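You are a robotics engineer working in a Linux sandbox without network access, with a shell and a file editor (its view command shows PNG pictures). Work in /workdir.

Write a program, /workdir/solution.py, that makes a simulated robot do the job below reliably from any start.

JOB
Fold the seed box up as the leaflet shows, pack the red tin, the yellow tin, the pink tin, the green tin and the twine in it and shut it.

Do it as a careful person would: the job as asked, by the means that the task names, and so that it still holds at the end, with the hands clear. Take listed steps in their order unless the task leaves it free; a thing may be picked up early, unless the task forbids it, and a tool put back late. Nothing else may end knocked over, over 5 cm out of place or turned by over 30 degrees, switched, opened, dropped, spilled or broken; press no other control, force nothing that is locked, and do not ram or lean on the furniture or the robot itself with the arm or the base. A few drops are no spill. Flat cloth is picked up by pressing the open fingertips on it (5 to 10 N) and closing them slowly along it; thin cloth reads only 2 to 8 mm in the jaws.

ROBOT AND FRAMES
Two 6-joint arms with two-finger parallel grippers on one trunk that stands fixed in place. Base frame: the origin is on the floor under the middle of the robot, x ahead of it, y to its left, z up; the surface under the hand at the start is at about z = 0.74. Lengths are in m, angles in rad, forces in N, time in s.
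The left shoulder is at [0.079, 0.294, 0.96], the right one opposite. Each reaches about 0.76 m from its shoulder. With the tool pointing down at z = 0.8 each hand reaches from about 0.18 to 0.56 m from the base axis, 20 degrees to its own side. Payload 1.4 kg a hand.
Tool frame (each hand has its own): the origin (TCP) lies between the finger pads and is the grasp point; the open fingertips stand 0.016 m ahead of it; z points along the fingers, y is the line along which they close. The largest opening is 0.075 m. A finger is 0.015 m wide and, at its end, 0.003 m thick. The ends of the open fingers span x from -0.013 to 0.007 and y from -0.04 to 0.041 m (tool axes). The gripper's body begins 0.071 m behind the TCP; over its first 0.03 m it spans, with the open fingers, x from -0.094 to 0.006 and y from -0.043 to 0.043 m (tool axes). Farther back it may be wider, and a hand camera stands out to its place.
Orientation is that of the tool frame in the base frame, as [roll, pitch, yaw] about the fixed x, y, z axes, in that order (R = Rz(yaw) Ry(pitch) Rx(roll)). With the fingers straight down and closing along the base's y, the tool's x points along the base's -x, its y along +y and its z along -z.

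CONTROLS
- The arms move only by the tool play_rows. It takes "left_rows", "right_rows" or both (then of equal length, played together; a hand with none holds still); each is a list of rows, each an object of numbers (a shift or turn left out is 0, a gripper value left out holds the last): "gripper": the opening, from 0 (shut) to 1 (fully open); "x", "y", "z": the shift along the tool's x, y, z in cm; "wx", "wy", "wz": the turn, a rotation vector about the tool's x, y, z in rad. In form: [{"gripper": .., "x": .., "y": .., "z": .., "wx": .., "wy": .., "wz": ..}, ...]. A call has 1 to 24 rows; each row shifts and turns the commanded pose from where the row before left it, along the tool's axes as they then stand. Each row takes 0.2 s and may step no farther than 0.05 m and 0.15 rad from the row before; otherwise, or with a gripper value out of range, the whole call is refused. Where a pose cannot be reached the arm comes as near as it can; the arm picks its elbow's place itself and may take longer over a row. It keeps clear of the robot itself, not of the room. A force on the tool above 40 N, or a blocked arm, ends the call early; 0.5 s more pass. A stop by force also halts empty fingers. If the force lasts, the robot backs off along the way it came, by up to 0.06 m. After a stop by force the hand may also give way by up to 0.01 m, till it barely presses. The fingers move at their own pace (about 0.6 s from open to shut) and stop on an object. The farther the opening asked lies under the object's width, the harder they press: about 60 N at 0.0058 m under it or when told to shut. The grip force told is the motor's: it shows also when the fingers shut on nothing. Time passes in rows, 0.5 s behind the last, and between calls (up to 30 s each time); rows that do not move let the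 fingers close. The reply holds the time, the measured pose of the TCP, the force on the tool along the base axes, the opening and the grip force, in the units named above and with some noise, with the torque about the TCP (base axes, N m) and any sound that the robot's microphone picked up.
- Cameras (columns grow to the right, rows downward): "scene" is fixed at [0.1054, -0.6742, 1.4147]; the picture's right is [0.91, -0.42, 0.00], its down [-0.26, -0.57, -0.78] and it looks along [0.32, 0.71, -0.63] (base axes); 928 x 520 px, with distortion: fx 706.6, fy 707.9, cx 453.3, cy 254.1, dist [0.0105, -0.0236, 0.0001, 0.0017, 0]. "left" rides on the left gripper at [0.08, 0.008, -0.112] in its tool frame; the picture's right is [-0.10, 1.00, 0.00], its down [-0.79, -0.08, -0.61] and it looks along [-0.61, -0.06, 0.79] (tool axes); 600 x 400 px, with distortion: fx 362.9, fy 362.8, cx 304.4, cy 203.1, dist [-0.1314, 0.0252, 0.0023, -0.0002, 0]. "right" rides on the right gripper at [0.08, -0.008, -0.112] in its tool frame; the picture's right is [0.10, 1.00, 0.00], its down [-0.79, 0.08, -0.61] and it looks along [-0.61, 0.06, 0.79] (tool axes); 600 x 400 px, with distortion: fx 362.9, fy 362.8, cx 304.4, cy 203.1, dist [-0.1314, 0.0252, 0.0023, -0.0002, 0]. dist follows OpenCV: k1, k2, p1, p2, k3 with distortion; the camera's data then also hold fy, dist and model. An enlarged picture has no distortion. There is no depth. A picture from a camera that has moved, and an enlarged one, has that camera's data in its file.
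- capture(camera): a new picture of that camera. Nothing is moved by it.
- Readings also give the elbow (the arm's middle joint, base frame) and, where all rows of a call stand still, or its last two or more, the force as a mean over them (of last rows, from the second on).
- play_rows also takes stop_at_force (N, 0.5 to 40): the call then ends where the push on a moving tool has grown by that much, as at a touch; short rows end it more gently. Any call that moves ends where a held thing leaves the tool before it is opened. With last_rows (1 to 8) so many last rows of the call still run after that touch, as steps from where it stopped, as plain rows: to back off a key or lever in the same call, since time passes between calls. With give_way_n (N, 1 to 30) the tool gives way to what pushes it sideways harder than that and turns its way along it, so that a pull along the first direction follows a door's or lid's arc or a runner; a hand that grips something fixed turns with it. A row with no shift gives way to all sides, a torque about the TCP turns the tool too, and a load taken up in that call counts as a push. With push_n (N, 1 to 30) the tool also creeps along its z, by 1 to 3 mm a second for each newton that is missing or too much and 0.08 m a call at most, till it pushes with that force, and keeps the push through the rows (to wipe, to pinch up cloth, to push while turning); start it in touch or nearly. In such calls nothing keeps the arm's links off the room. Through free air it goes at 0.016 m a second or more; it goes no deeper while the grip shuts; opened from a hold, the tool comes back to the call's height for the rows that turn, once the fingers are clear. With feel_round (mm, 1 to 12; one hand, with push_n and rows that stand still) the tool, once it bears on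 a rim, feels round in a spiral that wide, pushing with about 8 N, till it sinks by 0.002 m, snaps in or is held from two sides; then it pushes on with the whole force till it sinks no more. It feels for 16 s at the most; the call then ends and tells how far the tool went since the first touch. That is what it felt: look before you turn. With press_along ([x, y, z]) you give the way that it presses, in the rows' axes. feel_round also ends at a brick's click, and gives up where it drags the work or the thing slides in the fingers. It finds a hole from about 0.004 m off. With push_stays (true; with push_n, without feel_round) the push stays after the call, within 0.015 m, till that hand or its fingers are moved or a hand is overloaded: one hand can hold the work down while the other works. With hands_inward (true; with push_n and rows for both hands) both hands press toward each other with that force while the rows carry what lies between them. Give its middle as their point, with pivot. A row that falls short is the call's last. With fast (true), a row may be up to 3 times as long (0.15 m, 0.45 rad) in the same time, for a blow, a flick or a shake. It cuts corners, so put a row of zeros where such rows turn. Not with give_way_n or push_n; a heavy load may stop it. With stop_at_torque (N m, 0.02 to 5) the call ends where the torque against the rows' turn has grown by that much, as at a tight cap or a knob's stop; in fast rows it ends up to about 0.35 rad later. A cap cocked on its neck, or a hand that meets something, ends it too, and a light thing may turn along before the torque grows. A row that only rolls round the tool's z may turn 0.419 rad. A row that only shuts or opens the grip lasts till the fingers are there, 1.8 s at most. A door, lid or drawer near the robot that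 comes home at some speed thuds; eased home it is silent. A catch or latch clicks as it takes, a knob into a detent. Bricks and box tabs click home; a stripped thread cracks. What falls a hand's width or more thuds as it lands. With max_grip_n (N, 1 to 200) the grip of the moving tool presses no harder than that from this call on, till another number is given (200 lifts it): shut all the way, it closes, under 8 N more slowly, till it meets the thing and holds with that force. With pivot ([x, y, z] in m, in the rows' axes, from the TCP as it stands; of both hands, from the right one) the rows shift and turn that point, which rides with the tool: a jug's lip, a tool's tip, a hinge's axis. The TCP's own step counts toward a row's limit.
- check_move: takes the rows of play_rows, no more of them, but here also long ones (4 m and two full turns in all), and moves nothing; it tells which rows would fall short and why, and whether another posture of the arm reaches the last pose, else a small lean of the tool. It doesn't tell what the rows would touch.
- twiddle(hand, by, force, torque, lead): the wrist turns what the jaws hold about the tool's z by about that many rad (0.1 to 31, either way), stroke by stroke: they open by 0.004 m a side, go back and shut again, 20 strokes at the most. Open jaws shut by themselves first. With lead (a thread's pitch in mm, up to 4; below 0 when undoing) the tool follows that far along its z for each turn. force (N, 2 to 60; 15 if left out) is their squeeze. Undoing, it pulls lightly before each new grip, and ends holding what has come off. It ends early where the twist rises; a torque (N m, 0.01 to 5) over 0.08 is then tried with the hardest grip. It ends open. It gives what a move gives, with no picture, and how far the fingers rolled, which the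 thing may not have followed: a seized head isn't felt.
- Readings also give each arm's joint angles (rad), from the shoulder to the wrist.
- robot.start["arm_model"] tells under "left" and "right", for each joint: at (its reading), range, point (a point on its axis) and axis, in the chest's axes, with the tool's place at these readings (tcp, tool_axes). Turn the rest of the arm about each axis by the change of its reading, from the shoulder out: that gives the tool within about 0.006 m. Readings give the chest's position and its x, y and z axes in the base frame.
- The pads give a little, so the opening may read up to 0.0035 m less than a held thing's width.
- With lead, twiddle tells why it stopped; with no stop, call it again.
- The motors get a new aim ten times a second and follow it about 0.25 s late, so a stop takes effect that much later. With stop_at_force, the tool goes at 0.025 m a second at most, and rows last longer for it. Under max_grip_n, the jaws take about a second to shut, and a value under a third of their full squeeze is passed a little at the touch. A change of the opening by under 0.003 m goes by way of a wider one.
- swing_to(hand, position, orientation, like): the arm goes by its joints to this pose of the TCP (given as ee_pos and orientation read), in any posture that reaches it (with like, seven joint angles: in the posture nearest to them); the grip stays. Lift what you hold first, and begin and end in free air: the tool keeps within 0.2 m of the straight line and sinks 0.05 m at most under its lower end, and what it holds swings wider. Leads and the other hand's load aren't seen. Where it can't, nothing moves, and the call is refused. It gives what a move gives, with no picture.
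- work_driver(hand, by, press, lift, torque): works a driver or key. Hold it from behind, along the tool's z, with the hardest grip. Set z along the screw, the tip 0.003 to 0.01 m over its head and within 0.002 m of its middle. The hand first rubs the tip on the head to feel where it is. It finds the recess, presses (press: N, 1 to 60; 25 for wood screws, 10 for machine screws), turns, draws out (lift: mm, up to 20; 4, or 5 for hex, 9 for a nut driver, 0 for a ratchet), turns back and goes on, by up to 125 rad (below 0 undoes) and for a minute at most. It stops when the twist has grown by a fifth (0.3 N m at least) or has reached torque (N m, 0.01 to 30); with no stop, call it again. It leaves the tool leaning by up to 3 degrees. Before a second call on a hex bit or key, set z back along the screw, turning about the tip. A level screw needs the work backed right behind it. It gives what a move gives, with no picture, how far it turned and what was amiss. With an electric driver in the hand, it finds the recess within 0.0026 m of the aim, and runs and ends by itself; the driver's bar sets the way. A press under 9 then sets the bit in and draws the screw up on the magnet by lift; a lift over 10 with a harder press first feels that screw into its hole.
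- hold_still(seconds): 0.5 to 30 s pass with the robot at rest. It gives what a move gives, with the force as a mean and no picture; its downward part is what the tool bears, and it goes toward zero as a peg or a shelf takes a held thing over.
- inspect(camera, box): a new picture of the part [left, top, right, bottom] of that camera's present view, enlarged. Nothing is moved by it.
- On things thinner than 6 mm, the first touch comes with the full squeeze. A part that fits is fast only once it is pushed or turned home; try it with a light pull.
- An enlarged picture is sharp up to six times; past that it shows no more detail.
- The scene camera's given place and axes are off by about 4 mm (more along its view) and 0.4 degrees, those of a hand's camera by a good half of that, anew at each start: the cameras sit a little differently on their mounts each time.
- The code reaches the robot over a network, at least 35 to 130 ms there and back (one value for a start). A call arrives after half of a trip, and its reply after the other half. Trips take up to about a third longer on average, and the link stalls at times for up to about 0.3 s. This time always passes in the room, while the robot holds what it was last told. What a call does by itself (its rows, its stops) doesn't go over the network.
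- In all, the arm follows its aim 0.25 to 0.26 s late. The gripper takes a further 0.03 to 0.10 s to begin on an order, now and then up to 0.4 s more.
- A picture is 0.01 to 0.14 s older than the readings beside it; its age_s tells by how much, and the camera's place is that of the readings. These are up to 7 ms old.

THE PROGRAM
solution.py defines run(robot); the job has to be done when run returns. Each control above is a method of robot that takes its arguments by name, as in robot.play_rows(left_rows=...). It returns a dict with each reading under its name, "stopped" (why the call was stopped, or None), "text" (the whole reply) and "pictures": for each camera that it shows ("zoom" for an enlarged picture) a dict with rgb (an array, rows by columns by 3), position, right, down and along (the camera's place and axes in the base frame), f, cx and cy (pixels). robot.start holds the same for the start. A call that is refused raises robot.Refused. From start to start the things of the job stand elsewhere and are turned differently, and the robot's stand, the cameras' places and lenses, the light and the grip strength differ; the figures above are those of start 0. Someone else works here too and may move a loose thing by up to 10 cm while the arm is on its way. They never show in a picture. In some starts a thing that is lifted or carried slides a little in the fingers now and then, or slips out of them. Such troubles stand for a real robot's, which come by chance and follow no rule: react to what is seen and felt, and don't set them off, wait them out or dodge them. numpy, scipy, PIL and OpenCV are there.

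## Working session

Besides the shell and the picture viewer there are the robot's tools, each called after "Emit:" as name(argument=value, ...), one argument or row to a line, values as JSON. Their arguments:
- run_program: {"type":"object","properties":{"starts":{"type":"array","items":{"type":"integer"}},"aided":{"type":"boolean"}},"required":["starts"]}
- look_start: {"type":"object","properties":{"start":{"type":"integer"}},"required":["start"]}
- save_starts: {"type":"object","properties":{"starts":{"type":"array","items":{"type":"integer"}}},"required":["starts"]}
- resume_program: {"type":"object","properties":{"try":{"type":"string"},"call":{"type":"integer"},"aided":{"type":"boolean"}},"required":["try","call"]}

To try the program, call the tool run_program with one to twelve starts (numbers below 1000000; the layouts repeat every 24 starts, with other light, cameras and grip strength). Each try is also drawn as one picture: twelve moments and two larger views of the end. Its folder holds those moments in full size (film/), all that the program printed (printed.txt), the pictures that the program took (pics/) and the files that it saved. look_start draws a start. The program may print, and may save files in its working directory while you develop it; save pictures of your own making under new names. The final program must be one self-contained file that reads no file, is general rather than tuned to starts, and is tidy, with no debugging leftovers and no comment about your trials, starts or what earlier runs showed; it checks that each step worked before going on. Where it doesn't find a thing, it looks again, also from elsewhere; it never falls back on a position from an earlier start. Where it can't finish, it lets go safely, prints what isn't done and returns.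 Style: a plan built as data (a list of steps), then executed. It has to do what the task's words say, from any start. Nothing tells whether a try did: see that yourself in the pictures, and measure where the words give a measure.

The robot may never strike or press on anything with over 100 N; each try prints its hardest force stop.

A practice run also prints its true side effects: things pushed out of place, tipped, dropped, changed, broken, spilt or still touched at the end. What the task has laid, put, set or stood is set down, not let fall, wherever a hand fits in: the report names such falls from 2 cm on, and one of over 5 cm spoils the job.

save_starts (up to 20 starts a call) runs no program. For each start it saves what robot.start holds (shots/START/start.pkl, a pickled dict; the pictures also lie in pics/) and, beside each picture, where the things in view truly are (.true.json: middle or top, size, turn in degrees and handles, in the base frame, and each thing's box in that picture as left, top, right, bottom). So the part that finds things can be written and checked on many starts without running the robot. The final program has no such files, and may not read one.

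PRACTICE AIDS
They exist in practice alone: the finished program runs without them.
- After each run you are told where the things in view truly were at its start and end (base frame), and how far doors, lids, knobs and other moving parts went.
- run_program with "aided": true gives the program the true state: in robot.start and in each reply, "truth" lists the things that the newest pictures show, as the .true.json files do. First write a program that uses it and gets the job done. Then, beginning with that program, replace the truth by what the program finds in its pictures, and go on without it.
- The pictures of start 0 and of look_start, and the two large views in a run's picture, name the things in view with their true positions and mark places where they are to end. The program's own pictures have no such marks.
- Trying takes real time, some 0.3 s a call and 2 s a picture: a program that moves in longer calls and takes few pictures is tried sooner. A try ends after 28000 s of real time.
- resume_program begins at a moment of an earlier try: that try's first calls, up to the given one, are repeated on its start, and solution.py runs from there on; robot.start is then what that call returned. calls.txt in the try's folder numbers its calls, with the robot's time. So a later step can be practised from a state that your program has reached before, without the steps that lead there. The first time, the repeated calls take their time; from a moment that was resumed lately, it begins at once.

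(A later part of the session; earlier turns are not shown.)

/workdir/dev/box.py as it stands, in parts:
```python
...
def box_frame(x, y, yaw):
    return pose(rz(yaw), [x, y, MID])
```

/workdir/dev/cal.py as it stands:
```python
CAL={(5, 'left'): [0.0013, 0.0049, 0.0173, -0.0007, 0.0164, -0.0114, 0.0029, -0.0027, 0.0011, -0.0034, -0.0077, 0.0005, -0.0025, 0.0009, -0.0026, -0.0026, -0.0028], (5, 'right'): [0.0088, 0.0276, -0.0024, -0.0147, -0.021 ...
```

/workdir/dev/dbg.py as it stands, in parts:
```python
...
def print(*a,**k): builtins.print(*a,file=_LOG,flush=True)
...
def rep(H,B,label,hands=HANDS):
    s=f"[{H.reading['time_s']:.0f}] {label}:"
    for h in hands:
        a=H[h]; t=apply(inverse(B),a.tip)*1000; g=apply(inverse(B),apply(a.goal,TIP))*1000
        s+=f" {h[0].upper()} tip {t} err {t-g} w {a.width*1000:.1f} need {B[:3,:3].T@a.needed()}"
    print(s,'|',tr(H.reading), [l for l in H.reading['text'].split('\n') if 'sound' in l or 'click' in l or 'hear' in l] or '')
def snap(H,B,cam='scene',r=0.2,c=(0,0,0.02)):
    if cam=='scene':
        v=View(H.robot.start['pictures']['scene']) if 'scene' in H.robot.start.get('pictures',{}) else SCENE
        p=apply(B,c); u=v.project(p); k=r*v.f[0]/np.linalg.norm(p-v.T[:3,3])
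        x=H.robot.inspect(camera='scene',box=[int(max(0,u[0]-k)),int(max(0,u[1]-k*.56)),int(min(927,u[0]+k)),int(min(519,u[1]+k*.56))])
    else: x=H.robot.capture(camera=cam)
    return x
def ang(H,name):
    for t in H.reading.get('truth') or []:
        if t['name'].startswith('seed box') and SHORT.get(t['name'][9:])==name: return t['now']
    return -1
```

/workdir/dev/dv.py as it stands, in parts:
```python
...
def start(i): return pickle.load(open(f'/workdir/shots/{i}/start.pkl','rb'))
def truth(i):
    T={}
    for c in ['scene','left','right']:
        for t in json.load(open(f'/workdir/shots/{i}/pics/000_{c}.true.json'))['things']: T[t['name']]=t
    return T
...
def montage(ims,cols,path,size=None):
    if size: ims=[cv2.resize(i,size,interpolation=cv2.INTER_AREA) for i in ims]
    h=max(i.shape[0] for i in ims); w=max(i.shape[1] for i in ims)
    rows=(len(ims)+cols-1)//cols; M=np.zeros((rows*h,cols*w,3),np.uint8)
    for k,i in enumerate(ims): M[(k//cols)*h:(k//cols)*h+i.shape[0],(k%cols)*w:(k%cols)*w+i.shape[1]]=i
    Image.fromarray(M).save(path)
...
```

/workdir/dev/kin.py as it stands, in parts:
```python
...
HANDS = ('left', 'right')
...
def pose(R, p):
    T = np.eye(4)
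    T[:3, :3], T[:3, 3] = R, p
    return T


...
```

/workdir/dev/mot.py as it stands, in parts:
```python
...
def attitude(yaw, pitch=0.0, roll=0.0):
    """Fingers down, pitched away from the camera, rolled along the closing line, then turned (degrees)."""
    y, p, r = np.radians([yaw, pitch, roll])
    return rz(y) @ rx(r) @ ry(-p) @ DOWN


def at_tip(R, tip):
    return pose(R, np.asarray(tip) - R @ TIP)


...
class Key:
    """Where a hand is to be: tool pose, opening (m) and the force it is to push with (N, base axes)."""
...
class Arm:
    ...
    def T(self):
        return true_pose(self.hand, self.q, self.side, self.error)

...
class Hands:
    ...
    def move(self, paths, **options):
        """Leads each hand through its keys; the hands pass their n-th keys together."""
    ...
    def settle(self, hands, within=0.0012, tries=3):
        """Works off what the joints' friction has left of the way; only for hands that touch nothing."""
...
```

View /workdir/runs/010_start10/film.png

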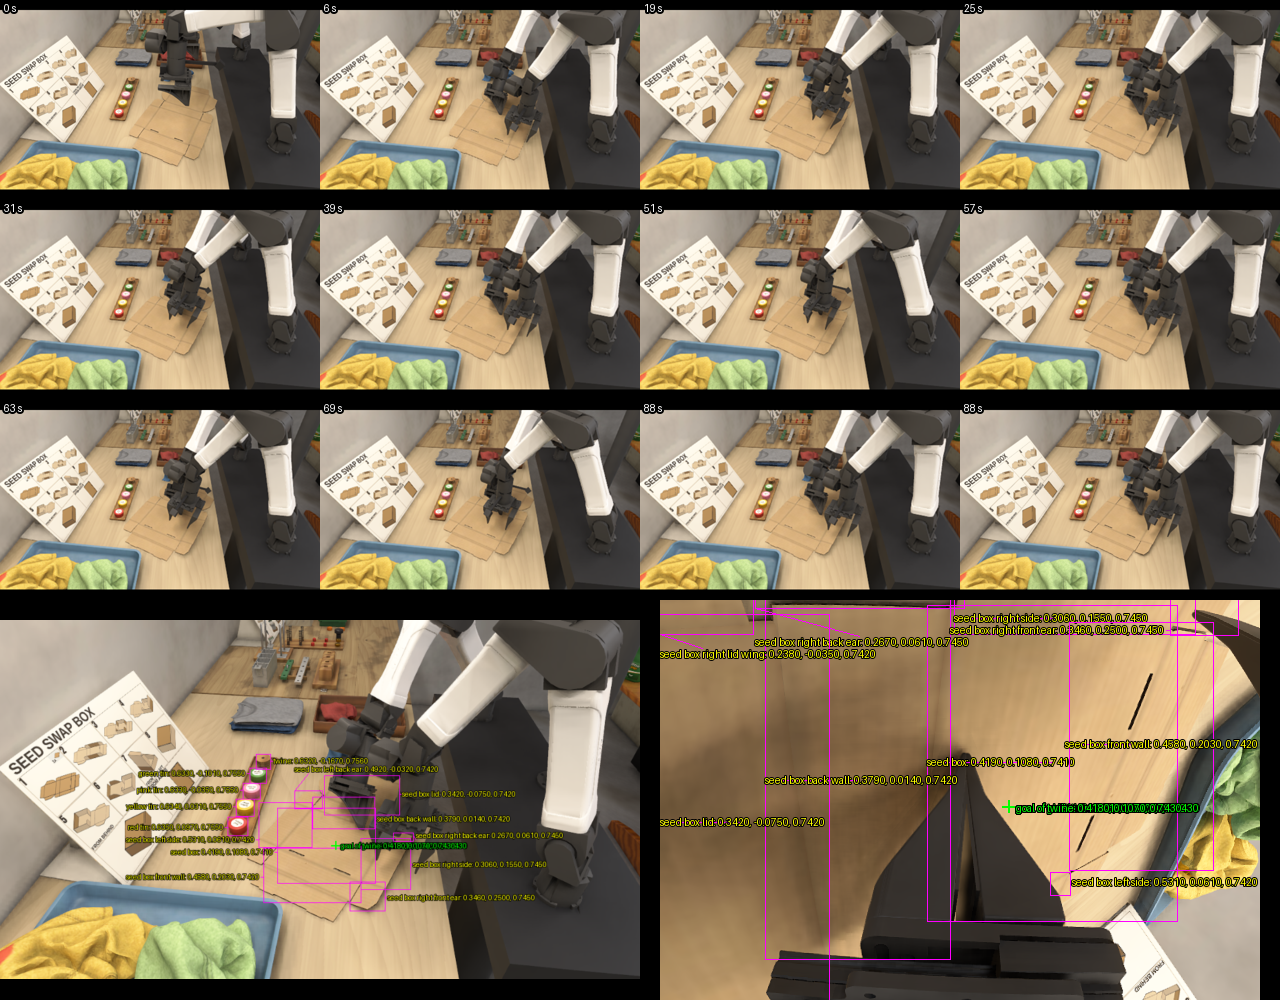

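```bash
cd /workdir/dev; cat old_flat.py; cat old_cal2.py; sed -n 1,43p e2.py
```

```text
import sys; sys.path.insert(0,'/workdir/dev')
from dv import *
load('box',g=globals())
from scipy import ndimage as ndi
def segs():
    S=[]
    for s in (1,-1):
        S+=[('c',(96.5*s,-70),(96.5*s,70)),('c',(92.5*s,-138),(92.5*s,-262)),('c',(103*s,73.3),(143*s,73.3)),('c',(103*s,-73.3),(143*s,-73.3)),
            ('c',(98.5*s,80),(98.5*s,125)),('c',(98.5*s,-80),(98.5*s,-125)),('c',(38*s,70.2),(70*s,70.2))]
    S+=[('c',(-30,76.6),(30,76.6)),('c',(-90,-76.6),(90,-76.6)),('c',(-90,-127.8),(90,-127.8)),('c',(-84,-271),(84,-271)),('c',(-90,127.8),(90,127.8)),('c',(-90,134.2),(90,134.2))]
    for n,(par,p,a,o) in PANELS.items():
        for i in range(len(o)):
            A,B=o[i],o[(i+1)%len(o)]; d=unit(B-A); nrm=np.array([d[1],-d[0]]); m=(A+B)/2+nrm*0.005
            if not any(cv2.pointPolygonTest((P[3]*1000).astype(np.float32),tuple(m*1000),False)>=0 for P in PANELS.values()) and np.linalg.norm(B-A)>0.012: S.append(('e',A*1000,B*1000))
    P=[];Dn=[];K=[]
    for k,A,B in S:
        A=np.array(A)/1000;B=np.array(B)/1000;n=max(1,int(np.linalg.norm(B-A)/0.008))
        for t in (np.arange(n)+.5)/n: P.append([*(A+t*(B-A)),CARD/2]);Dn.append([*unit(B-A),0]);K.append(k=='e')
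    return np.array(P),np.array(Dn),np.array(K)
P,Dn,K=segs()
def feats(rgb):
    l=np.log(rgb.astype(np.float32)+4); lum=l.mean(2); ch=l[...,0]-l[...,2]
    med=np.median(ch[:150]); ok=(ch>0.5*med)&(lum>np.median(lum[:150])-0.9)
    ok=cv2.morphologyEx(ok.astype(np.uint8),cv2.MORPH_CLOSE,np.ones((7,7)))
    return np.dstack([lum,ch,cv2.erode(ok,np.ones((5,5)))]).astype(np.float32)
def responses(v,F,B,span=0.02,res=0.0005):
    s=np.arange(-span-0.006,span+0.0061,res); t=np.linspace(-0.004,0.004,9); N=np.c_[Dn[:,1],-Dn[:,0],0*Dn[:,0]]
    X=P[:,None,None]+s[None,:,None,None]*N[:,None,None]+t[None,None,:,None]*Dn[:,None,None]
    uv=v.project(apply(B,X)).astype(np.float32).reshape(len(P),-1,2)
    G=cv2.remap(F,uv[...,0],uv[...,1],cv2.INTER_LINEAR).reshape(len(P),len(s),len(t),3)
    ok=ndi.minimum_filter1d(G[...,2].min(2),13,axis=1)>0.99; G=G.mean(2)
    ridge=ndi.gaussian_filter1d(G[...,0],0.0015/res,axis=1,order=2)*(0.0015/res)**2/0.012
    step=-ndi.gaussian_filter1d(G[...,1],0.001/res,axis=1,order=1)*(0.001/res)/0.025
    r=np.tanh(np.where(K[:,None],step,ridge))*ok
    k=int(round(0.006/res)); return s[k:-k],r[:,k:-k],N
def coarse(v,F,B):
    s,r,N=responses(v,F,B,0.05); best=(-1,); r=ndi.maximum_filter1d(r,7,axis=1); r=ndi.gaussian_filter1d(r,2,axis=1)
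    c=v.on_level([[300,100]],0.743)[0]; c=apply(inverse(B),c)
    g=np.stack(np.meshgrid(np.arange(-.03,.031,.002),np.arange(-.03,.031,.002),np.radians(np.arange(-7,7.1,1))),-1).reshape(-1,3)
    off=g[:,:2]@N[:,:2].T+g[:,2:]*np.cross(P-c,N)[:,2]
    idx=np.clip(np.round((off-s[0])/0.0005).astype(int),0,len(s)-1); sc=r[np.arange(len(P)),idx].sum(1); b=g[np.argmax(sc)]
    M=pose(rz(b[2]),c-rz(b[2])@c+[b[0],b[1],0]); v.T=B@inverse(M)@inverse(B)@v.T
def refine(v,F,B):
    T0=v.T.copy(); x=np.zeros(6)
    for sig in [.006,.004,.003,.002,.002,.0015,.0015]:
        s,r,N=responses(v,F,B,0.012); j=np.argmax(r*np.exp(-.5*(s/sig/1.5)**2),1); 
        for _ in range(3):
            for d in (-1,1): j2=np.clip(j+d,1,len(s)-2); j=np.clip(j,1,len(s)-2); j=np.where(r[np.arange(len(P)),j2]>r[np.arange(len(P)),j],j2,j)
        i=np.arange(len(P)); a,b,c=r[i,j-1],r[i,j],r[i,j+1]; o=s[j]+np.clip(.5*(a-c)/np.minimum(a-2*b+c,-1e-6),-1,1)*0.0005
        m=b>0.3; uv=v.project(apply(B,P[m]+o[m,None]*N[m])); rays=v.rays(uv)@v.T[:3,:3]
        def res(x):
            T=inverse(B)@T0@pose(from_rotvec(x[3:]),x[:3]); d=rays@T[:3,:3].T; X=T[:3,3]+d*((CARD/2-T[2,3])/d[:,2:]); return ((X-P[m])*N[m]).sum(1)
        for _ in range(4):
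            e=res(x); J=np.array([(res(x+1e-5*d)-e)/1e-5 for d in np.eye(6)]).T; w=b[m]/(1+(e/(sig/2))**2)**2/0.001**2
            H=J.T@(J*w[:,None])+np.diag([1/.02**2]*3+[1/.1**2]*3); x-=np.linalg.solve(H,J.T@(w*e)+x*np.array([1/.02**2]*3+[1/.1**2]*3))
        v.T=T0@pose(from_rotvec(x[3:]),x[:3])
    return (np.abs(e)<.001).sum(),len(e),H,(m,o)
if __name__=='__main__':
  out=[]
  for run,B in [('004_start5',box_frame(.3577,.0668,np.radians(-7.6))),('004_start10',box_frame(.392,.126,np.radians(-19.3)))]:
    L=pickle.load(open(f'/workdir/runs/{run}/log.pkl','rb')); ims=[]; acc=0;cnt=0
    for e in L:
        if e['kind']=='move': last=e
        if e['kind']!='pic' or e['cam']=='scene': continue
        h=e['cam']; v=View(e['pic']); Tr=v.T.copy(); F=feats(v.rgb); coarse(v,F,B); n,N,H,_=refine(v,F,B)
        r=e['r']; Tt=pose(Rot.from_euler('xyz',r[h+'_orientation']).as_matrix(),r[h+'_ee_pos']); E=inverse(Tt)@v.T@inverse(Tr)@Tt
        print(run,h,n,N,'tool err',(E[:3,3]*1000).round(1),np.degrees(rotvec(E[:3,:3])).round(1),'base',(Tt[:3,:3]@E[:3,3]*1000).round(1),'sd',(np.sqrt(np.diag(np.linalg.inv(H)))*1000).round(1))
        out.append(dict(run=run,h=h,Tr=Tr,T=v.T,Tt=Tt,H=H,n=n,N=N,r=r,qc=solve_joints(h,last['cmd'][h])[0]))
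        im=v.rgb.copy()
        for p in v.project(apply(B,P)): cv2.circle(im,(int(round(p[0])),int(round(p[1]))),1,(255,0,0),-1)
        ims.append(im)
        if n>60:
            vv=View(e['pic'],v.T); vv.rgb=F; o=ortho(vv,B,-.16,.16,-.325,.195,.0003,CARD/2); w=(o[...,2:]>.99)*1.0; 
            o=o[...,:2]-np.median(o[w[...,0]>0][:,:2],0); acc=acc+o*w;cnt=cnt+w
    montage(ims,6,f'/tmp/{run}.png',(330,220)); np.save(f'/tmp/{run}.npy',acc/np.maximum(cnt,1))
  pickle.dump(out,open('/tmp/cal.pkl','wb'))
import sys; sys.path.insert(0,'/workdir/dev')
from dv import *
load('box','mot',g=globals())
from scipy.optimize import least_squares
out=pickle.load(open('/tmp/cal.pkl','rb')); CAL={}
for run in ['004_start5','004_start10']:
 for h in HANDS:
  D=[d for d in out if d['run']==run and d['h']==h and d['n']>0.62*d['N']]
  def res(x):
    e=x*ERROR_SPREAD; r=[x]
    for d in D:
        q=solve_joints(h,d['Tt'])[0]; C=inverse(d['Tt'])@d['Tr']
        T=true_pose(h,q,np.tanh((d['qc']-q)/0.004),e)@C@pose(from_rotvec(e[14:]),e[11:14]); E=inverse(T)@d['T']
        W=np.linalg.inv(np.linalg.inv(d['H'])*.5+np.diag([.0005]*3+[.003]*3)**2); r.append(np.linalg.cholesky(W).T@np.r_[E[:3,3],rotvec(E[:3,:3])])
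    return np.concatenate(r)
  s=least_squares(res,np.zeros(17),loss='soft_l1',f_scale=2); CAL[(int(run[9:]),h)]=(s.x*ERROR_SPREAD).round(4).tolist(); print(s.cost,(s.x*ERROR_SPREAD*1000).round(1))
open('/workdir/dev/cal.py','w').write('CAL='+repr(CAL)+'\n')
def run(robot):
    H=Hands(robot); n=10 if robot.start['left_ee_pos'][1]>0.18 else 5
    for h in HANDS: H[h].error=np.array(CAL[n,h])
    B=box_frame(.392,.126,np.radians(-19.3)) if n==10 else box_frame(.3577,.0668,np.radians(-7.6))
    def K(u,v,w,yaw,pitch=0,roll=0,f=(0,0,0),**k): return Key(B@at_tip(attitude(yaw,pitch,roll),np.array([u,v,w])/1000),push=B[:3,:3]@np.array(f,float),**k)
    if n==5: return photos(H,B)
    # right holds the floor's back part
    H.move({'right':[K(-30,-68,60,75,28,0,grip=0,by_joints=True)],'left':[K(120,40,120,-90,0,15,grip=0.07,by_joints=True)]}); rep(H,B,'over')
    H.move({'right':[K(-30,-68,8,75,28,0)],'left':[K(120,40,20,-90,0,15)]}); rep(H,B,'low'); 
    for i in range(3): H.settle(HANDS,tries=1); rep(H,B,'settle')
    H.move({'right':[K(-30,-68,1.5,75,28,0,speed=0.03),K(-30,-68,1.5,75,28,0,f=(0,0,-8),rest=1)]}); rep(H,B,'hold'); snap(H,B)
    # left: lateral stiffness with the tips pressed on the card
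    H.move({'left':[K(70,60,20,-90,0,15,grip=0),K(70,60,1.5,-90,0,15,speed=0.03),K(70,60,1.5,-90,0,15,f=(0,0,-8),rest=1)]}); rep(H,B,'press',['left'])
    for f in [(2,0,-8),(4,0,-8),(0,0,-8),(0,2,-8),(0,4,-8),(0,0,-8)]:
        H.move({'left':[K(70,60,1.5,-90,0,15,f=f,rest=2)]}); rep(H,B,f'lat {f}',['left'])
    # shut fingers lift the far side by its edge
    H.move({'left':[K(70,60,20,-90,0,15),K(158,55,20,-90,0,15),K(158,55,6,-90,0,15,speed=0.05)]}); H.settle(['left']); rep(H,B,'out',['left'])
    H.move({'left':[K(158,55,-1.5,-90,0,15,speed=0.02,f=(0,0,-1),rest=1)]}); rep(H,B,'table',['left']); snap(H,B,'left')
    H.move({'left':[K(151,55,-1.5,-90,0,15,speed=0.02,f=(-2.5,0,0),rest=1)]}); rep(H,B,'edge',['left'])
    for a in [10,20,55,45,60,75,90]:
        c,s=np.cos(np.radians(a)),np.sin(np.radians(a)); r=51.5 if a<25 else 40
        H.move({'left':[K(96.5+r*c+3+1.5*s,55,r*s-3*c,-90,0,15+a/5,speed=0.03,f=(-2.5 if a<15 else -1 if a<25 else 0,0,0))]}); rep(H,B,f'a{a}',['left'])
        if a in(20,90): snap(H,B)
    H.move({'left':[K(165,55,40,-90,0,15,speed=0.08)]}); rep(H,B,'released',['left']); snap(H,B)
    H.take(robot.hold_still(seconds=5)); rep(H,B,'5s',['left'])
    H.move({'left':[K(165,55,10,-90,0,15,speed=0.08)]})
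    for a in [45,90,110,130]:
        c,s=np.cos(np.radians(a)),np.sin(np.radians(a)); r=38
        H.move({'left':[K(96.5+r*c+4.5*s,55,r*s-4.5*c,-90,0,15+a/7,speed=0.06)]}); rep(H,B,f'a{a}',['left'])
    snap(H,B)
    H.move({'left':[K(140,55,60,-90,0,15,speed=0.08)]}); rep(H,B,'released',['left']); snap(H,B)
    H.take(robot.hold_still(seconds=5)); rep(H,B,'5s',['left'])

def photos(H,B):
    log=[]
    def shot(c):
        r=H.robot.capture(camera=c); C=inverse(read_pose(c,H.reading))@View(r['pictures'][c]).T; e=H[c].error
        log.append(dict(pic=r['pictures'][c],T=H[c].T@C@pose(from_rotvec(e[14:]),e[11:14]),L=H['left'].T,R=H['right'].T,w=(H['left'].width,H['right'].width)))
    H.move({'right':[Key(at_tip(attitude(90,35),[0.36,-0.12,0.83]),by_joints=True)],'left':[Key(at_tip(attitude(0),[0.33,0.1,0.79]),grip=0.0,by_joints=True)]})
    for yaw,pitch,roll,g in [(0,0,0,0),(0,0,0,.075),(-90,0,0,0),(-90,0,0,.075),(80,0,0,.0),(80,0,0,.075),(-45,0,0,.03),(-130,0,0,.03),(0,0,-50,0.0),(0,0,-50,0.075),(-90,35,0,.075),(-90,35,0,0)]:
        H.move({'left':[Key(at_tip(attitude(yaw,pitch,roll),[0.36,0.14,0.78]),grip=g,by_joints=True,rest=4,speed=.2)]}); shot('right')
        r=H.robot.inspect(camera='right',box=[200,60,400,194]); log[-1]['zoom']=r['pictures']['zoom']
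    pickle.dump(log,open('log.pkl','wb'))
```

```bash
cd /workdir/dev; python3 - <<'EOF'
from dv import *
ims=[]
for i in range(12):
    s=start(i); T=truth(i); b=T['seed box']
    print(i,b['centre'][:2],round(b['yaw']%360-180),s['left_ee_pos'],s['right_ee_pos'],[ (k[:5],T[k]['centre'][:2]) for k in ('red tin','twine','hand towel') if k in T])
    for c in('left','right'): ims.append(s['pictures'][c]['rgb'])
montage(ims,6,'/tmp/a.png',(255,170))
EOF
```

```text
0 [0.29, 0.097] -7 [0.3469, 0.192, 0.9533] [0.3499, -0.1812, 0.9524] [('red t', [0.596, 0.084]), ('twine', [0.59, -0.18]), ('hand ', [0.34, -0.266])]
1 [0.329, 0.241] -26 [0.3144, 0.2376, 0.9525] [0.3035, -0.3917, 0.9509] [('red t', [0.625, 0.259]), ('twine', [0.612, -0.004])]
2 [0.314, 0.003] -29 [0.3177, 0.0987, 0.9536] [0.3377, -0.2025, 0.9525] [('red t', [0.561, -0.179]), ('twine', [0.664, 0.065])]
3 [0.305, -0.009] 0 [0.3181, 0.1051, 0.953] [0.3093, -0.1234, 0.953] [('red t', [0.553, -0.126]), ('twine', [0.585, 0.136])]
4 [0.357, 0.262] 1 [0.331, 0.2822, 1.0185] [0.3053, -0.3846, 0.9492] [('red t', [0.573, 0.266]), ('twine', [0.593, 0.003]), ('hand ', [0.34, -0.166])]
5 [0.358, 0.067] -8 [0.3531, 0.1754, 0.9527] [0.2683, -0.4529, 0.9891] [('red t', [0.574, -0.141]), ('twine', [0.606, 0.121])]
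6 [0.344, 0.137] -23 [0.2918, 0.1629, 1.0072] [0.315, -0.1075, 0.9526] [('red t', [0.546, -0.117]), ('twine', [0.569, 0.146]), ('hand ', [0.34, -0.267])]
7 [0.295, 0.017] -24 [0.3095, 0.1218, 0.9527] [0.3597, -0.1643, 0.9527] [('red t', [0.604, -0.138]), ('twine', [0.592, 0.125])]
8 [0.339, 0.122] 18 [0.3391, 0.2059, 0.9533] [0.2698, -0.4538, 1.0104] [('red t', [0.652, 0.096]), ('twine', [0.642, -0.168])]
9 [0.298, 0.263] -3 [0.3116, 0.2453, 0.9525] [0.3064, -0.3836, 0.9495] [('red t', [0.621, 0.008]), ('twine', [0.637, 0.271])]
10 [0.392, 0.126] -19 [0.3491, 0.1897, 0.9537] [0.3065, -0.132, 0.9532] [('red t', [0.635, 0.097]), ('twine', [0.632, -0.167]), ('hand ', [0.39, -0.267])]
11 [0.331, 0.062] -30 [0.3062, 0.1297, 0.9969] [0.3523, -0.1754, 0.9524] [('red t', [0.638, 0.037]), ('twine', [0.561, -0.215]), ('hand ', [0.34, -0.367])]
```

View /tmp/a.png

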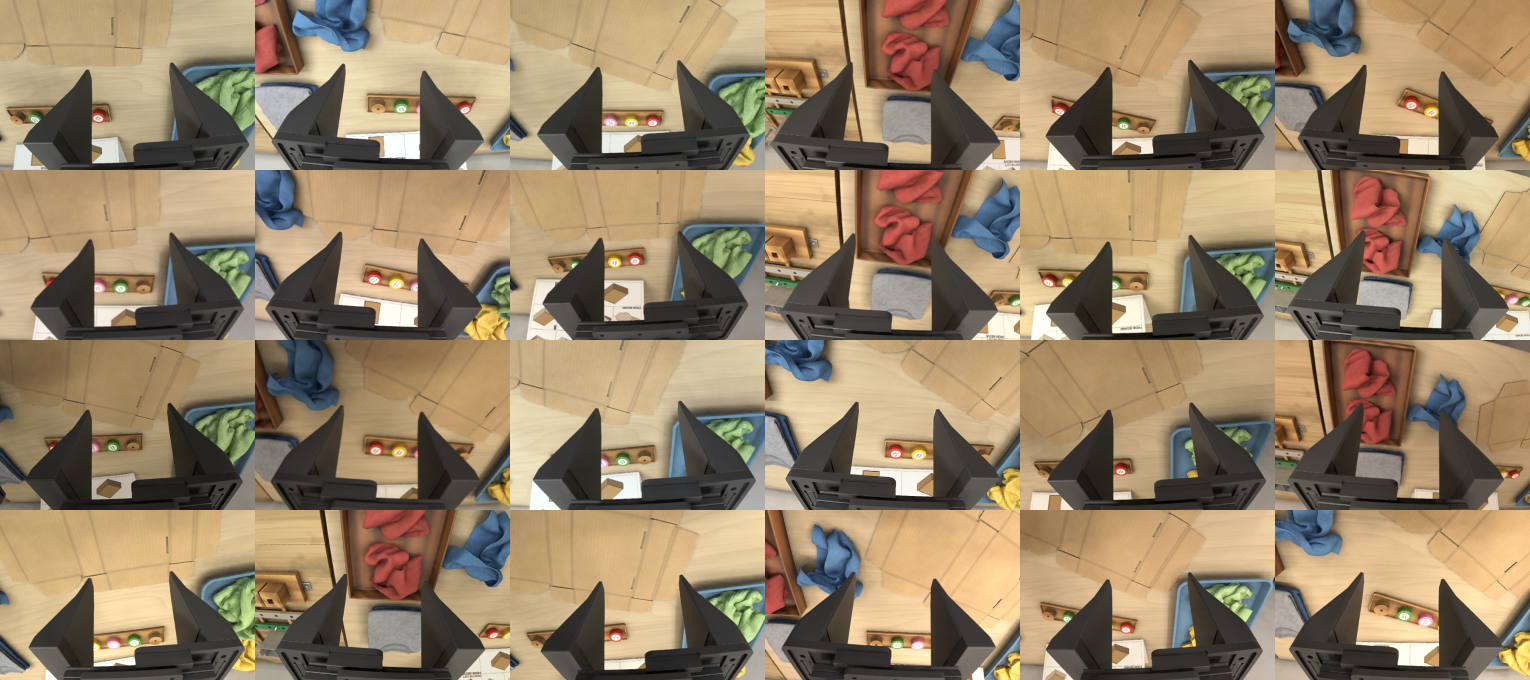

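```bash
cd /workdir/dev; cat > e8.py <<'EOF'
def run(robot):
    H=Hands(robot); n=10 if robot.start['left_ee_pos'][1]>0.18 else 5
    for h in HANDS: H[h].error=np.array(CAL[n,h])
    B=box_frame(.392,.126,np.radians(-19.3)) if n==10 else box_frame(.3577,.0668,np.radians(-7.6))
    def K(u,v,w,yaw,pitch=0,roll=0,f=(0,0,0),pt=(0,0,16),**k):
        R=attitude(yaw,pitch,roll); return Key(B@pose(R,(np.array([u,v,w])-R@np.array(pt))/1000),push=B[:3,:3]@np.array(f,float),**k)
    L=['left']; S=-1 if n==10 else 1; name='NS' if n==10 else 'FS'
    cs=lambda a:(np.cos(np.radians(a)),np.sin(np.radians(a)))
    def Q(d,w,roll,op,f=0,**k): return K(S*(96.5+d),30,w,-90,0,S*roll,pt=(0,-S*op/2,16),f=(0,0,-f),**k)
    M=lambda *k,**o:H.move({'left':list(k)},**o)
    r0=51.5
    H.move({'right':[Key(at_tip(attitude(0),[.3,-.4,.95]),by_joints=True)],'left':[Q(-18,100,-3,75,grip=0.075,by_joints=True)]})
    F,N=14,24
    for k in range(2):
        M(Q(-18,20,-3,75),Q(-18,6,-3,75,speed=.04)); H.settle(L)
        M(Q(-18,1.5,-2.5,75,speed=.015),Q(-18,1.5,-2.5,75,f=3,rest=1),Q(-18,1.5,-2.5,75,f=10))
        M(Q(-18,1.5,-2.5,70,f=10,grip=0,rest=4),max_grip_n=4); rep(H,B,'pinch',L)
        op=H['left'].width*1000; d=r0-op
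        M(Q(d,1.5,1,op,f=N,speed=.04))
        M(Q(d,1.5,1,op,f=N,rest=1),Q(d,1.5,34,op,f=N,speed=.07),max_grip_n=F); rep(H,B,'rolled',L)
        op=H['left'].width*1000
        M(Q(d,1.5,34,op,f=6),Q(d,1.5,34,75,f=4,grip=.075,rest=1),max_grip_n=200); rep(H,B,'opened',L)
        M(Q(-16,5,0,75)); rep(H,B,'back',L); snap(H,B,'left')
        if ang(H,name)>6: break
    else: return
    M(Q(-16,1.5,0,75,speed=.015),Q(-16,1.5,0,75,f=3),Q(-16,1.5,0,75,f=12))
    M(Q(-14,1.5,0,66,f=15,grip=0,rest=3),max_grip_n=10); rep(H,B,'pinch2',L)
    for b in (12,24):
        M(Q(-8,1.5,b,H['left'].width*1000,f=15,speed=.07)); rep(H,B,f'roll {b}',L)
    for b in (24,16,8,0):
        M(Q(-3,1.5,b,H['left'].width*1000*.8,f=12,speed=.07,rest=1),max_grip_n=30); rep(H,B,f'deroll {b}',L)
    M(Q(-1.5,1.5,0,3,f=5,rest=2)); rep(H,B,'gripped',L); snap(H,B,'left')
    def G(a,r=22,f=3,op=3,**k):
        c,s=cs(a); return K(S*(96.5+r*c),30,r*s,-90,0,S*(a-90),f=(0,0,-f),**k)
    for top in ((120,135,145,152) if n==5 else (120,130)):
        M(G(90,8,f=0,grip=.012),G(90,30,f=0),G(90,30,f=0,grip=0,rest=3),max_grip_n=40); rep(H,B,'regrip',L)
        M(G(top,30,speed=.1,rest=1)); rep(H,B,f'lean {top}',L); print('   true lean',np.degrees(np.arcsin((B[:3,:3].T@H['left'].T[:3,2])[0])).round(1)); snap(H,B)
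        M(G(85,30,speed=.1),G(90,30,f=0,grip=.05,rest=1),max_grip_n=200); rep(H,B,'released',L)
    snap(H,B,'left')
EOF
./mk kin cam box mot dbg cal e8; python3 fake.py 10 5
```

```text
time 29.600000000000005 calls 19
time 29.400000000000002 calls 19
```

Emit:
run_program(
  starts=[5,10],
  aided=true,
)

```text
start 5: the program ran to its end; ended at 57 s after 37 calls; force stops 0; side effects: none; picture: runs/011_start5/film.png
truly, at the start (base frame, m): seed box middle [0.358, 0.067, 0.741], turned 172.0 degrees; red tin middle [0.574, -0.141, 0.755], turned 143.0 degrees; seed box inside top [0.357, 0.065, 0.743], turned 172.0 degrees; yellow tin middle [0.582, -0.076, 0.755], turned 160.0 degrees; pink tin middle [0.59, -0.01, 0.755], turned 177.0 degrees; green tin middle [0.598, 0.055, 0.755], turned -166.0 degrees; twine middle [0.606, 0.121, 0.756], turned 83.0 degrees; seed box front wall middle [0.371, 0.168, 0.741], turned to -0.0 degrees (shut 90.0, open 0.0); seed box wall top middle [0.375, 0.197, 0.741], turned to -0.0 degrees (shut 90.0, open 0.0); seed box inner wall middle [0.379, 0.225, 0.741], turned to -0.0 degrees (shut 90.0, open 0.0); seed box right front ear middle [0.25, 0.185, 0.741], turned to -0.0 degrees (shut 90.0, open 0.0); red sock middle [0.314, -0.519, 0.767]; seed box left front ear middle [0.492, 0.153, 0.741], turned to -0.0 degrees (shut 90.0, open 0.0); seed box right side middle [0.237, 0.083, 0.741], turned to 0.0 degrees (shut 90.0, open 0.0); dark wooden tray middle [0.378, -0.515, 0.76], turned -90.0 degrees; seed box left side middle [0.479, 0.051, 0.741], turned to 0.0 degrees (shut 90.0, open 0.0)
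truly, at the end (base frame, m): seed box middle [0.317, 0.077, 0.741], turned 172.0 degrees; red tin middle [0.574, -0.141, 0.755], turned 143.0 degrees; seed box inside top [0.317, 0.076, 0.743], turned 172.0 degrees; yellow tin middle [0.582, -0.076, 0.755], turned 160.0 degrees; pink tin middle [0.59, -0.01, 0.755], turned 177.0 degrees; green tin middle [0.598, 0.055, 0.755], turned -166.0 degrees; twine middle [0.606, 0.121, 0.756], turned 83.0 degrees; seed box left side middle [0.437, 0.061, 0.75], turned to 18.2 degrees (shut 90.0, open 0.0); seed box left front ear middle [0.45, 0.163, 0.749], turned to 0.0 degrees (shut 90.0, open 0.0); seed box left back ear middle [0.423, -0.039, 0.749], turned to 0.0 degrees (shut 90.0, open 0.0); seed box front wall middle [0.331, 0.179, 0.742], turned to 0.3 degrees (shut 90.0, open 0.0); wooden tin tray middle [0.59, -0.01, 0.745], turned -97.0 degrees; seed box wall top middle [0.334, 0.207, 0.742], turned to 0.0 degrees (shut 90.0, open 0.0); seed box inner wall middle [0.338, 0.235, 0.742], turned to -0.0 degrees (shut 90.0, open 0.0); seed box back wall middle [0.304, -0.024, 0.741], turned to 0.0 degrees (shut 90.0, open 0.0); red sock middle [0.314, -0.519, 0.767]
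truly, parts that move: seed box front wall turns from 90 (shut) to 0 (open) degrees: -0 at the start, -0 to 0.4 on the way, 0.3 at the end; seed box wall top turns from 90 (shut) to 0 (open) degrees: -0 at the start, -0 to -0 on the way, 0 at the end; seed box inner wall turns from 90 (shut) to 0 (open) degrees: -0 at the start, -0 to -0 on the way, -0 at the end; seed box right front ear turns from 90 (shut) to 0 (open) degrees: -0 at the start, -0 to -0 on the way, -0 at the end; seed box left front ear turns from 90 (shut) to 0 (open) degrees: -0 at the start, -0 to -0 on the way, 0 at the end; seed box right side turns from 90 (shut) to 0 (open) degrees: 0 at the start, 0 to 0.8 on the way, 0.8 at the end; seed box left side turns from 90 (shut) to 0 (open) degrees: 0 at the start, 0 to 42 on the way, 18.2 at the end; seed box left back ear turns from 90 (shut) to 0 (open) degrees: 0 at the start, 0 to 0 on the way, 0 at the end

start 10: the program ran to its end; ended at 40 s after 30 calls; force stops 0; side effects: none; picture: runs/011_start10/film.png
truly, at the start (base frame, m): seed box middle [0.392, 0.126, 0.741], turned 161.0 degrees; red tin middle [0.635, 0.097, 0.755], turned -31.0 degrees; seed box inside top [0.391, 0.125, 0.743], turned 161.0 degrees; yellow tin middle [0.634, 0.031, 0.755], turned -14.0 degrees; pink tin middle [0.633, -0.035, 0.755], turned 3.0 degrees; green tin middle [0.633, -0.101, 0.755], turned 20.0 degrees; twine middle [0.632, -0.167, 0.756], turned -91.0 degrees; seed box lid flap middle [0.296, -0.149, 0.741], turned to 0.0 degrees (shut 90.0, open 0.0); seed box right side middle [0.277, 0.167, 0.741], turned to 0.0 degrees (shut 90.0, open 0.0); seed box lid middle [0.326, -0.062, 0.741], turned to 0.0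 degrees (shut 90.0, open 0.0); seed box right front ear middle [0.311, 0.263, 0.741], turned to -0.0 degrees (shut 90.0, open 0.0); seed box front wall middle [0.426, 0.223, 0.741], turned to -0.0 degrees (shut 90.0, open 0.0); seed box wall top middle [0.435, 0.25, 0.741], turned to -0.0 degrees (shut 90.0, open 0.0); seed box inner wall middle [0.445, 0.277, 0.741], turned to -0.0 degrees (shut 90.0, open 0.0); hand towel middle [0.39, -0.267, 0.76]; seed box left lid wing middle [0.43, -0.102, 0.741], turned to 0.0 degrees (shut 90.0, open 0.0)
truly, at the end (base frame, m): seed box middle [0.426, 0.113, 0.742], turned 159.0 degrees; red tin middle [0.635, 0.097, 0.755], turned -31.0 degrees; seed box inside top [0.426, 0.112, 0.743], turned 159.0 degrees; yellow tin middle [0.634, 0.031, 0.755], turned -14.0 degrees; pink tin middle [0.633, -0.035, 0.755], turned 3.0 degrees; green tin middle [0.633, -0.101, 0.755], turned 20.0 degrees; twine middle [0.632, -0.167, 0.756], turned -91.0 degrees; seed box right side middle [0.313, 0.157, 0.749], turned to 17.9 degrees (shut 90.0, open 0.0); seed box right front ear middle [0.35, 0.253, 0.749], turned to -0.0 degrees (shut 90.0, open 0.0); seed box right back ear middle [0.277, 0.062, 0.749], turned to 0.0 degrees (shut 90.0, open 0.0); seed box front wall middle [0.463, 0.209, 0.742], turned to 0.1 degrees (shut 90.0, open 0.0); seed box wall top middle [0.473, 0.236, 0.742], turned to -0.1 degrees (shut 90.0, open 0.0); seed box back wall middle [0.389, 0.018, 0.742], turned to -0.0 degrees (shut 90.0, open 0.0); seed box inner wall middle [0.484, 0.262, 0.742], turned to -0.0 degrees (shut 90.0, open 0.0); red sock middle [0.314, -0.469, 0.767]; seed box right lid wing middle [0.249, -0.035, 0.742], turned to 0.1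 degrees (shut 90.0, open 0.0)
truly, parts that move: seed box lid flap turns from 90 (shut) to 0 (open) degrees: 0 at the start, 0 to 0 on the way, 0 at the end; seed box right side turns from 90 (shut) to 0 (open) degrees: 0 at the start, 0 to 38.4 on the way, 17.9 at the end; seed box lid turns from 90 (shut) to 0 (open) degrees: 0 at the start, 0 to 0 on the way, 0 at the end; seed box right front ear turns from 90 (shut) to 0 (open) degrees: -0 at the start, -0 to -0 on the way, -0 at the end; seed box front wall turns from 90 (shut) to 0 (open) degrees: -0 at the start, -0 to 0.2 on the way, 0.1 at the end; seed box wall top turns from 90 (shut) to 0 (open) degrees: -0 at the start, -0.1 to -0 on the way, -0.1 at the end; seed box inner wall turns from 90 (shut) to 0 (open) degrees: -0 at the start, -0 to -0 on the way, -0 at the end; seed box left lid wing turns from 90 (shut) to 0 (open) degrees: 0 at the start, 0 to 0 on the way, 0 at the end
```

```bash
cat /workdir/runs/011_start{5,10}/log.txt | cut -c1-200
```

```text
[9] pinch: L tip [114.8  28.8  -2. ] err [ 1.3 -1.2 -2. ] w 63.4 need [-0.3  0.1 -9.3] | box [0.358, 0.067, 0.741] -8.0 tilt 0 
[12] rolled: L tip [92.9 32.8  4.9] err [-18.    2.8 -14.4] w 38.9 need [  1.9   0.3 -22.5] | box [0.358, 0.067, 0.741] -8.0 tilt 0 FS=12.9 
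[14] opened: L tip [113.1  30.7  23.4] err [-2.6  0.7  1. ] w 74.5 need [ 1.8 -0.  -5.7] | box [0.358, 0.067, 0.741] -8.0 tilt 0 FS=12.9 
[16] back: L tip [116.   29.2   2.5] err [-2.1 -0.8 -2.5] w 74.4 need [0.1 0.1 0.7] | box [0.358, 0.067, 0.742] -8.0 tilt 0 FS=12.9 
[19] pinch2: L tip [112.7  27.9  -2.1] err [-2.9 -2.1 -3.6] w 64.1 need [  0.2   0.4 -14. ] | box [0.358, 0.066, 0.741] -8.0 tilt 0 FS=13.7 
[21] roll 12: L tip [111.4  27.3   3.1] err [-8.4 -2.7 -5.1] w 47.6 need [  0.9   0.6 -14.2] | box [0.351, 0.066, 0.741] -7.0 tilt 0 FS=20.3 
[22] roll 24: L tip [107.7  27.3   8.1] err [-2.5 -2.7 -3.1] w 47.4 need [ -0.1   0.5 -14.1] | box [0.351, 0.066, 0.741] -7.0 tilt 0 FS=33.2 
[23] deroll 24: L tip [111.   27.5  11.6] err [ 0.1 -2.5  2.4] w 41.5 need [  0.8   0.3 -13.2] | box [0.351, 0.066, 0.741] -7.0 tilt 0 FS=35.5 
[25] deroll 16: L tip [115.9  27.9  11.7] err [ 6.4 -2.1  5.7] w 32.5 need [ -0.3   0.1 -13.1] | box [0.351, 0.066, 0.741] -8.0 tilt 0 FS=31.1 
[26] deroll 8: L tip [117.5  26.2  10.3] err [11.2 -3.8  7. ] w 28.2 need [ -0.9   0.3 -13.1] | box [0.351, 0.066, 0.741] -8.0 tilt 0 FS=26.5 
[28] deroll 0: L tip [120.9  25.5   7.8] err [16.1 -4.5  6.3] w 25.0 need [ -1.7   0.3 -12.6] | box [0.35, 0.066, 0.741] -8.0 tilt 0 FS=21.2 
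[29] gripped: L tip [118.5  26.8  11.8] err [22.  -3.1 10.3] w 21.5 need [-2.3 -0.  -6.4] | box [0.347, 0.068, 0.741] -8.0 tilt 0 FS=24.4 
[31] regrip: L tip [94.8 34.1 27.9] err [-1.7  4.1 -2.1] w 8.2 need [-0.  -0.6  0.7] | box [0.323, 0.078, 0.741] -7.0 tilt 0 FS=42.0 
!! stopped in row 6 (left hand): the held thing left the tool; the commanded pose is now the measured one []
[34] lean 120: L tip [82.2 33.2 23.9] err [0. 0. 0.] w 0.0 need [0. 0. 0.] | box [0.318, 0.077, 0.741] -7.0 tilt 0 FS=24.5 
   true lean 29.5
!! stopped in row 1 (left hand): the held thing left the tool; the commanded pose is now the measured one []
[35] released: L tip [84.1 32.3 23.8] err [0. 0. 0.] w 0.0 need [0. 0. 0.] | box [0.318, 0.077, 0.741] -7.0 tilt 0 FS=24.5 
[37] regrip: L tip [92.6 31.7 24.6] err [-3.9  1.7 -5.4] w 0.0 need [ 0.1 -0.2  1.7] | box [0.317, 0.077, 0.742] -7.0 tilt 0 FS=18.3 
[40] lean 135: L tip [64.9 33.3  9. ] err [-10.3   3.3 -12.2] w 0.0 need [ 0.   0.  -0.5] | box [0.317, 0.077, 0.741] -7.0 tilt 0 FS=18.1 NS=0.8 
   true lean 42.0
[42] released: L tip [92.3 32.  21.5] err [-4.3  2.1 -8.5] w 49.4 need [-0.1 -0.3  2.9] | box [0.317, 0.077, 0.741] -7.0 tilt 0 FS=18.2 
[44] regrip: L tip [91.9 32.6 23.5] err [-4.6  2.6 -6.5] w 0.0 need [ 0.1 -0.4  2.1] | box [0.317, 0.077, 0.741] -7.0 tilt 0 FS=18.2 
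[46] lean 145: L tip [66.8 32.2  9. ] err [-5.1  2.2 -8.2] w 0.0 need [-0.4 -0.  -1.2] | box [0.317, 0.077, 0.741] -8.0 tilt 0 FS=17.0 NS=0.8 
   true lean 53.2
[49] released: L tip [94.  31.4 21.5] err [-2.5  1.4 -8.5] w 49.8 need [-0.3 -0.3  3. ] | box [0.317, 0.077, 0.741] -8.0 tilt 0 FS=18.2 
[51] regrip: L tip [92.1 32.6 20.9] err [-4.4  2.6 -9.1] w 0.2 need [-0.1 -0.4  3.1] | box [0.317, 0.077, 0.741] -8.0 tilt 0 FS=18.2 
[54] lean 152: L tip [67.  32.3 10.3] err [-3.   2.3 -3.8] w 0.2 need [ 0.8 -0.2 -2.8] | box [0.317, 0.077, 0.741] -8.0 tilt 0 FS=16.4 NS=0.8 
   true lean 61.3
[56] released: L tip [91.7 31.9 21.1] err [-4.9  1.9 -8.9] w 49.8 need [-0.  -0.3  3. ] | box [0.317, 0.077, 0.741] -8.0 tilt 0 FS=18.2 
[10] pinch: L tip [-118.3   29.    -0.7] err [-4.8 -1.  -0.7] w 62.9 need [  0.7   0.5 -10.6] | box [0.393, 0.125, 0.741] -19.0 tilt 0 NS=0.6 
[14] rolled: L tip [-107.2   28.9   11.9] err [ 4.  -1.1 -7.2] w 47.6 need [  0.3  -0.2 -21.1] | box [0.395, 0.124, 0.741] -20.0 tilt 0 NS=16.1 
[15] opened: L tip [-123.6   28.1   24.9] err [-7.4 -1.9  2.4] w 74.6 need [ 1.1  0.6 -4.1] | box [0.393, 0.124, 0.741] -19.0 tilt 0 NS=16.1 
[17] back: L tip [-117.7   26.3    5. ] err [ 0.4 -3.7  0. ] w 75.2 need [ 0.2  0.9 -0.4] | box [0.395, 0.123, 0.742] -20.0 tilt 0 NS=16.1 
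[20] pinch2: L tip [-116.1   25.9   -0.5] err [-0.6 -4.1 -2. ] w 61.6 need [ -0.1   0.8 -13. ] | box [0.394, 0.123, 0.741] -20.0 tilt 0 NS=15.9 
[21] roll 12: L tip [-112.7   25.9    5.3] err [ 6.  -4.1 -2.6] w 59.0 need [ -0.6   0.5 -12.8] | box [0.394, 0.123, 0.741] -20.0 tilt 0 NS=30.4 
[23] roll 24: L tip [-111.3   25.6   10.1] err [ 4.2 -4.4 -3.4] w 47.5 need [ -0.2   0.8 -13.5] | box [0.4, 0.12, 0.741] -20.0 tilt 0 NS=35.0 
[24] deroll 24: L tip [-112.4   25.7   15. ] err [-1.6 -4.3  5.8] w 35.4 need [ -0.3   1.4 -15.7] | box [0.402, 0.119, 0.741] -20.0 tilt 0 NS=38.4 
[25] deroll 16: L tip [-115.7   25.8   13.3] err [-8.6 -4.2  7.9] w 31.8 need [  0.7   1.8 -17.6] | box [0.402, 0.119, 0.741] -20.0 tilt 0 NS=33.1 
[26] deroll 8: L tip [-117.9   26.    10. ] err [-11.8  -4.    6.7] w 30.6 need [  1.7   2.  -18.8] | box [0.402, 0.119, 0.742] -20.0 tilt 0 NS=26.1 
[27] deroll 0: L tip [-120.6   25.7    6.6] err [-14.8  -4.3   5.1] w 29.3 need [  3.    2.4 -20.7] | box [0.402, 0.119, 0.742] -20.0 tilt 0 NS=19.1 
[29] gripped: L tip [-119.3   27.1    8.3] err [-22.8  -2.9   6.8] w 28.5 need [  3.9   2.6 -15.8] | box [0.402, 0.119, 0.742] -20.0 tilt 0 NS=20.8 
[30] regrip: L tip [-99.2  28.9  27.7] err [-2.7 -1.1 -2.3] w 0.0 need [0.  0.2 1.7] | box [0.423, 0.116, 0.742] -21.0 tilt 0 NS=18.4 
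[32] lean 120: L tip [-74.   24.8  17.1] err [ 7.5 -5.2 -8.9] w 0.0 need [-0.3  0.7  0.3] | box [0.423, 0.116, 0.742] -21.0 tilt 0 NS=18.4 
   true lean -27.9
[34] released: L tip [-94.1  25.8  30.1] err [ 2.4 -4.2  0.1] w 50.2 need [-0.1  0.8 -0. ] | box [0.423, 0.116, 0.742] -21.0 tilt 0 NS=18.4 
[36] regrip: L tip [-96.4  27.   26.7] err [ 0.2 -3.  -3.3] w 0.0 need [-0.5  0.4  3.1] | box [0.426, 0.113, 0.742] -21.0 tilt 0 NS=17.9 
[38] lean 130: L tip [-68.   23.9  13.1] err [ 9.3 -6.  -9.9] w 0.0 need [-0.6  1.  -0.6] | box [0.426, 0.113, 0.742] -21.0 tilt 0 NS=17.9 
   true lean -37.3
[40] released: L tip [-95.5  25.7  31.1] err [ 1.1 -4.3  1.1] w 49.2 need [ 0.3  1.  -1.3] | box [0.426, 0.113, 0.742] -21.0 tilt 0 NS=17.9 
```

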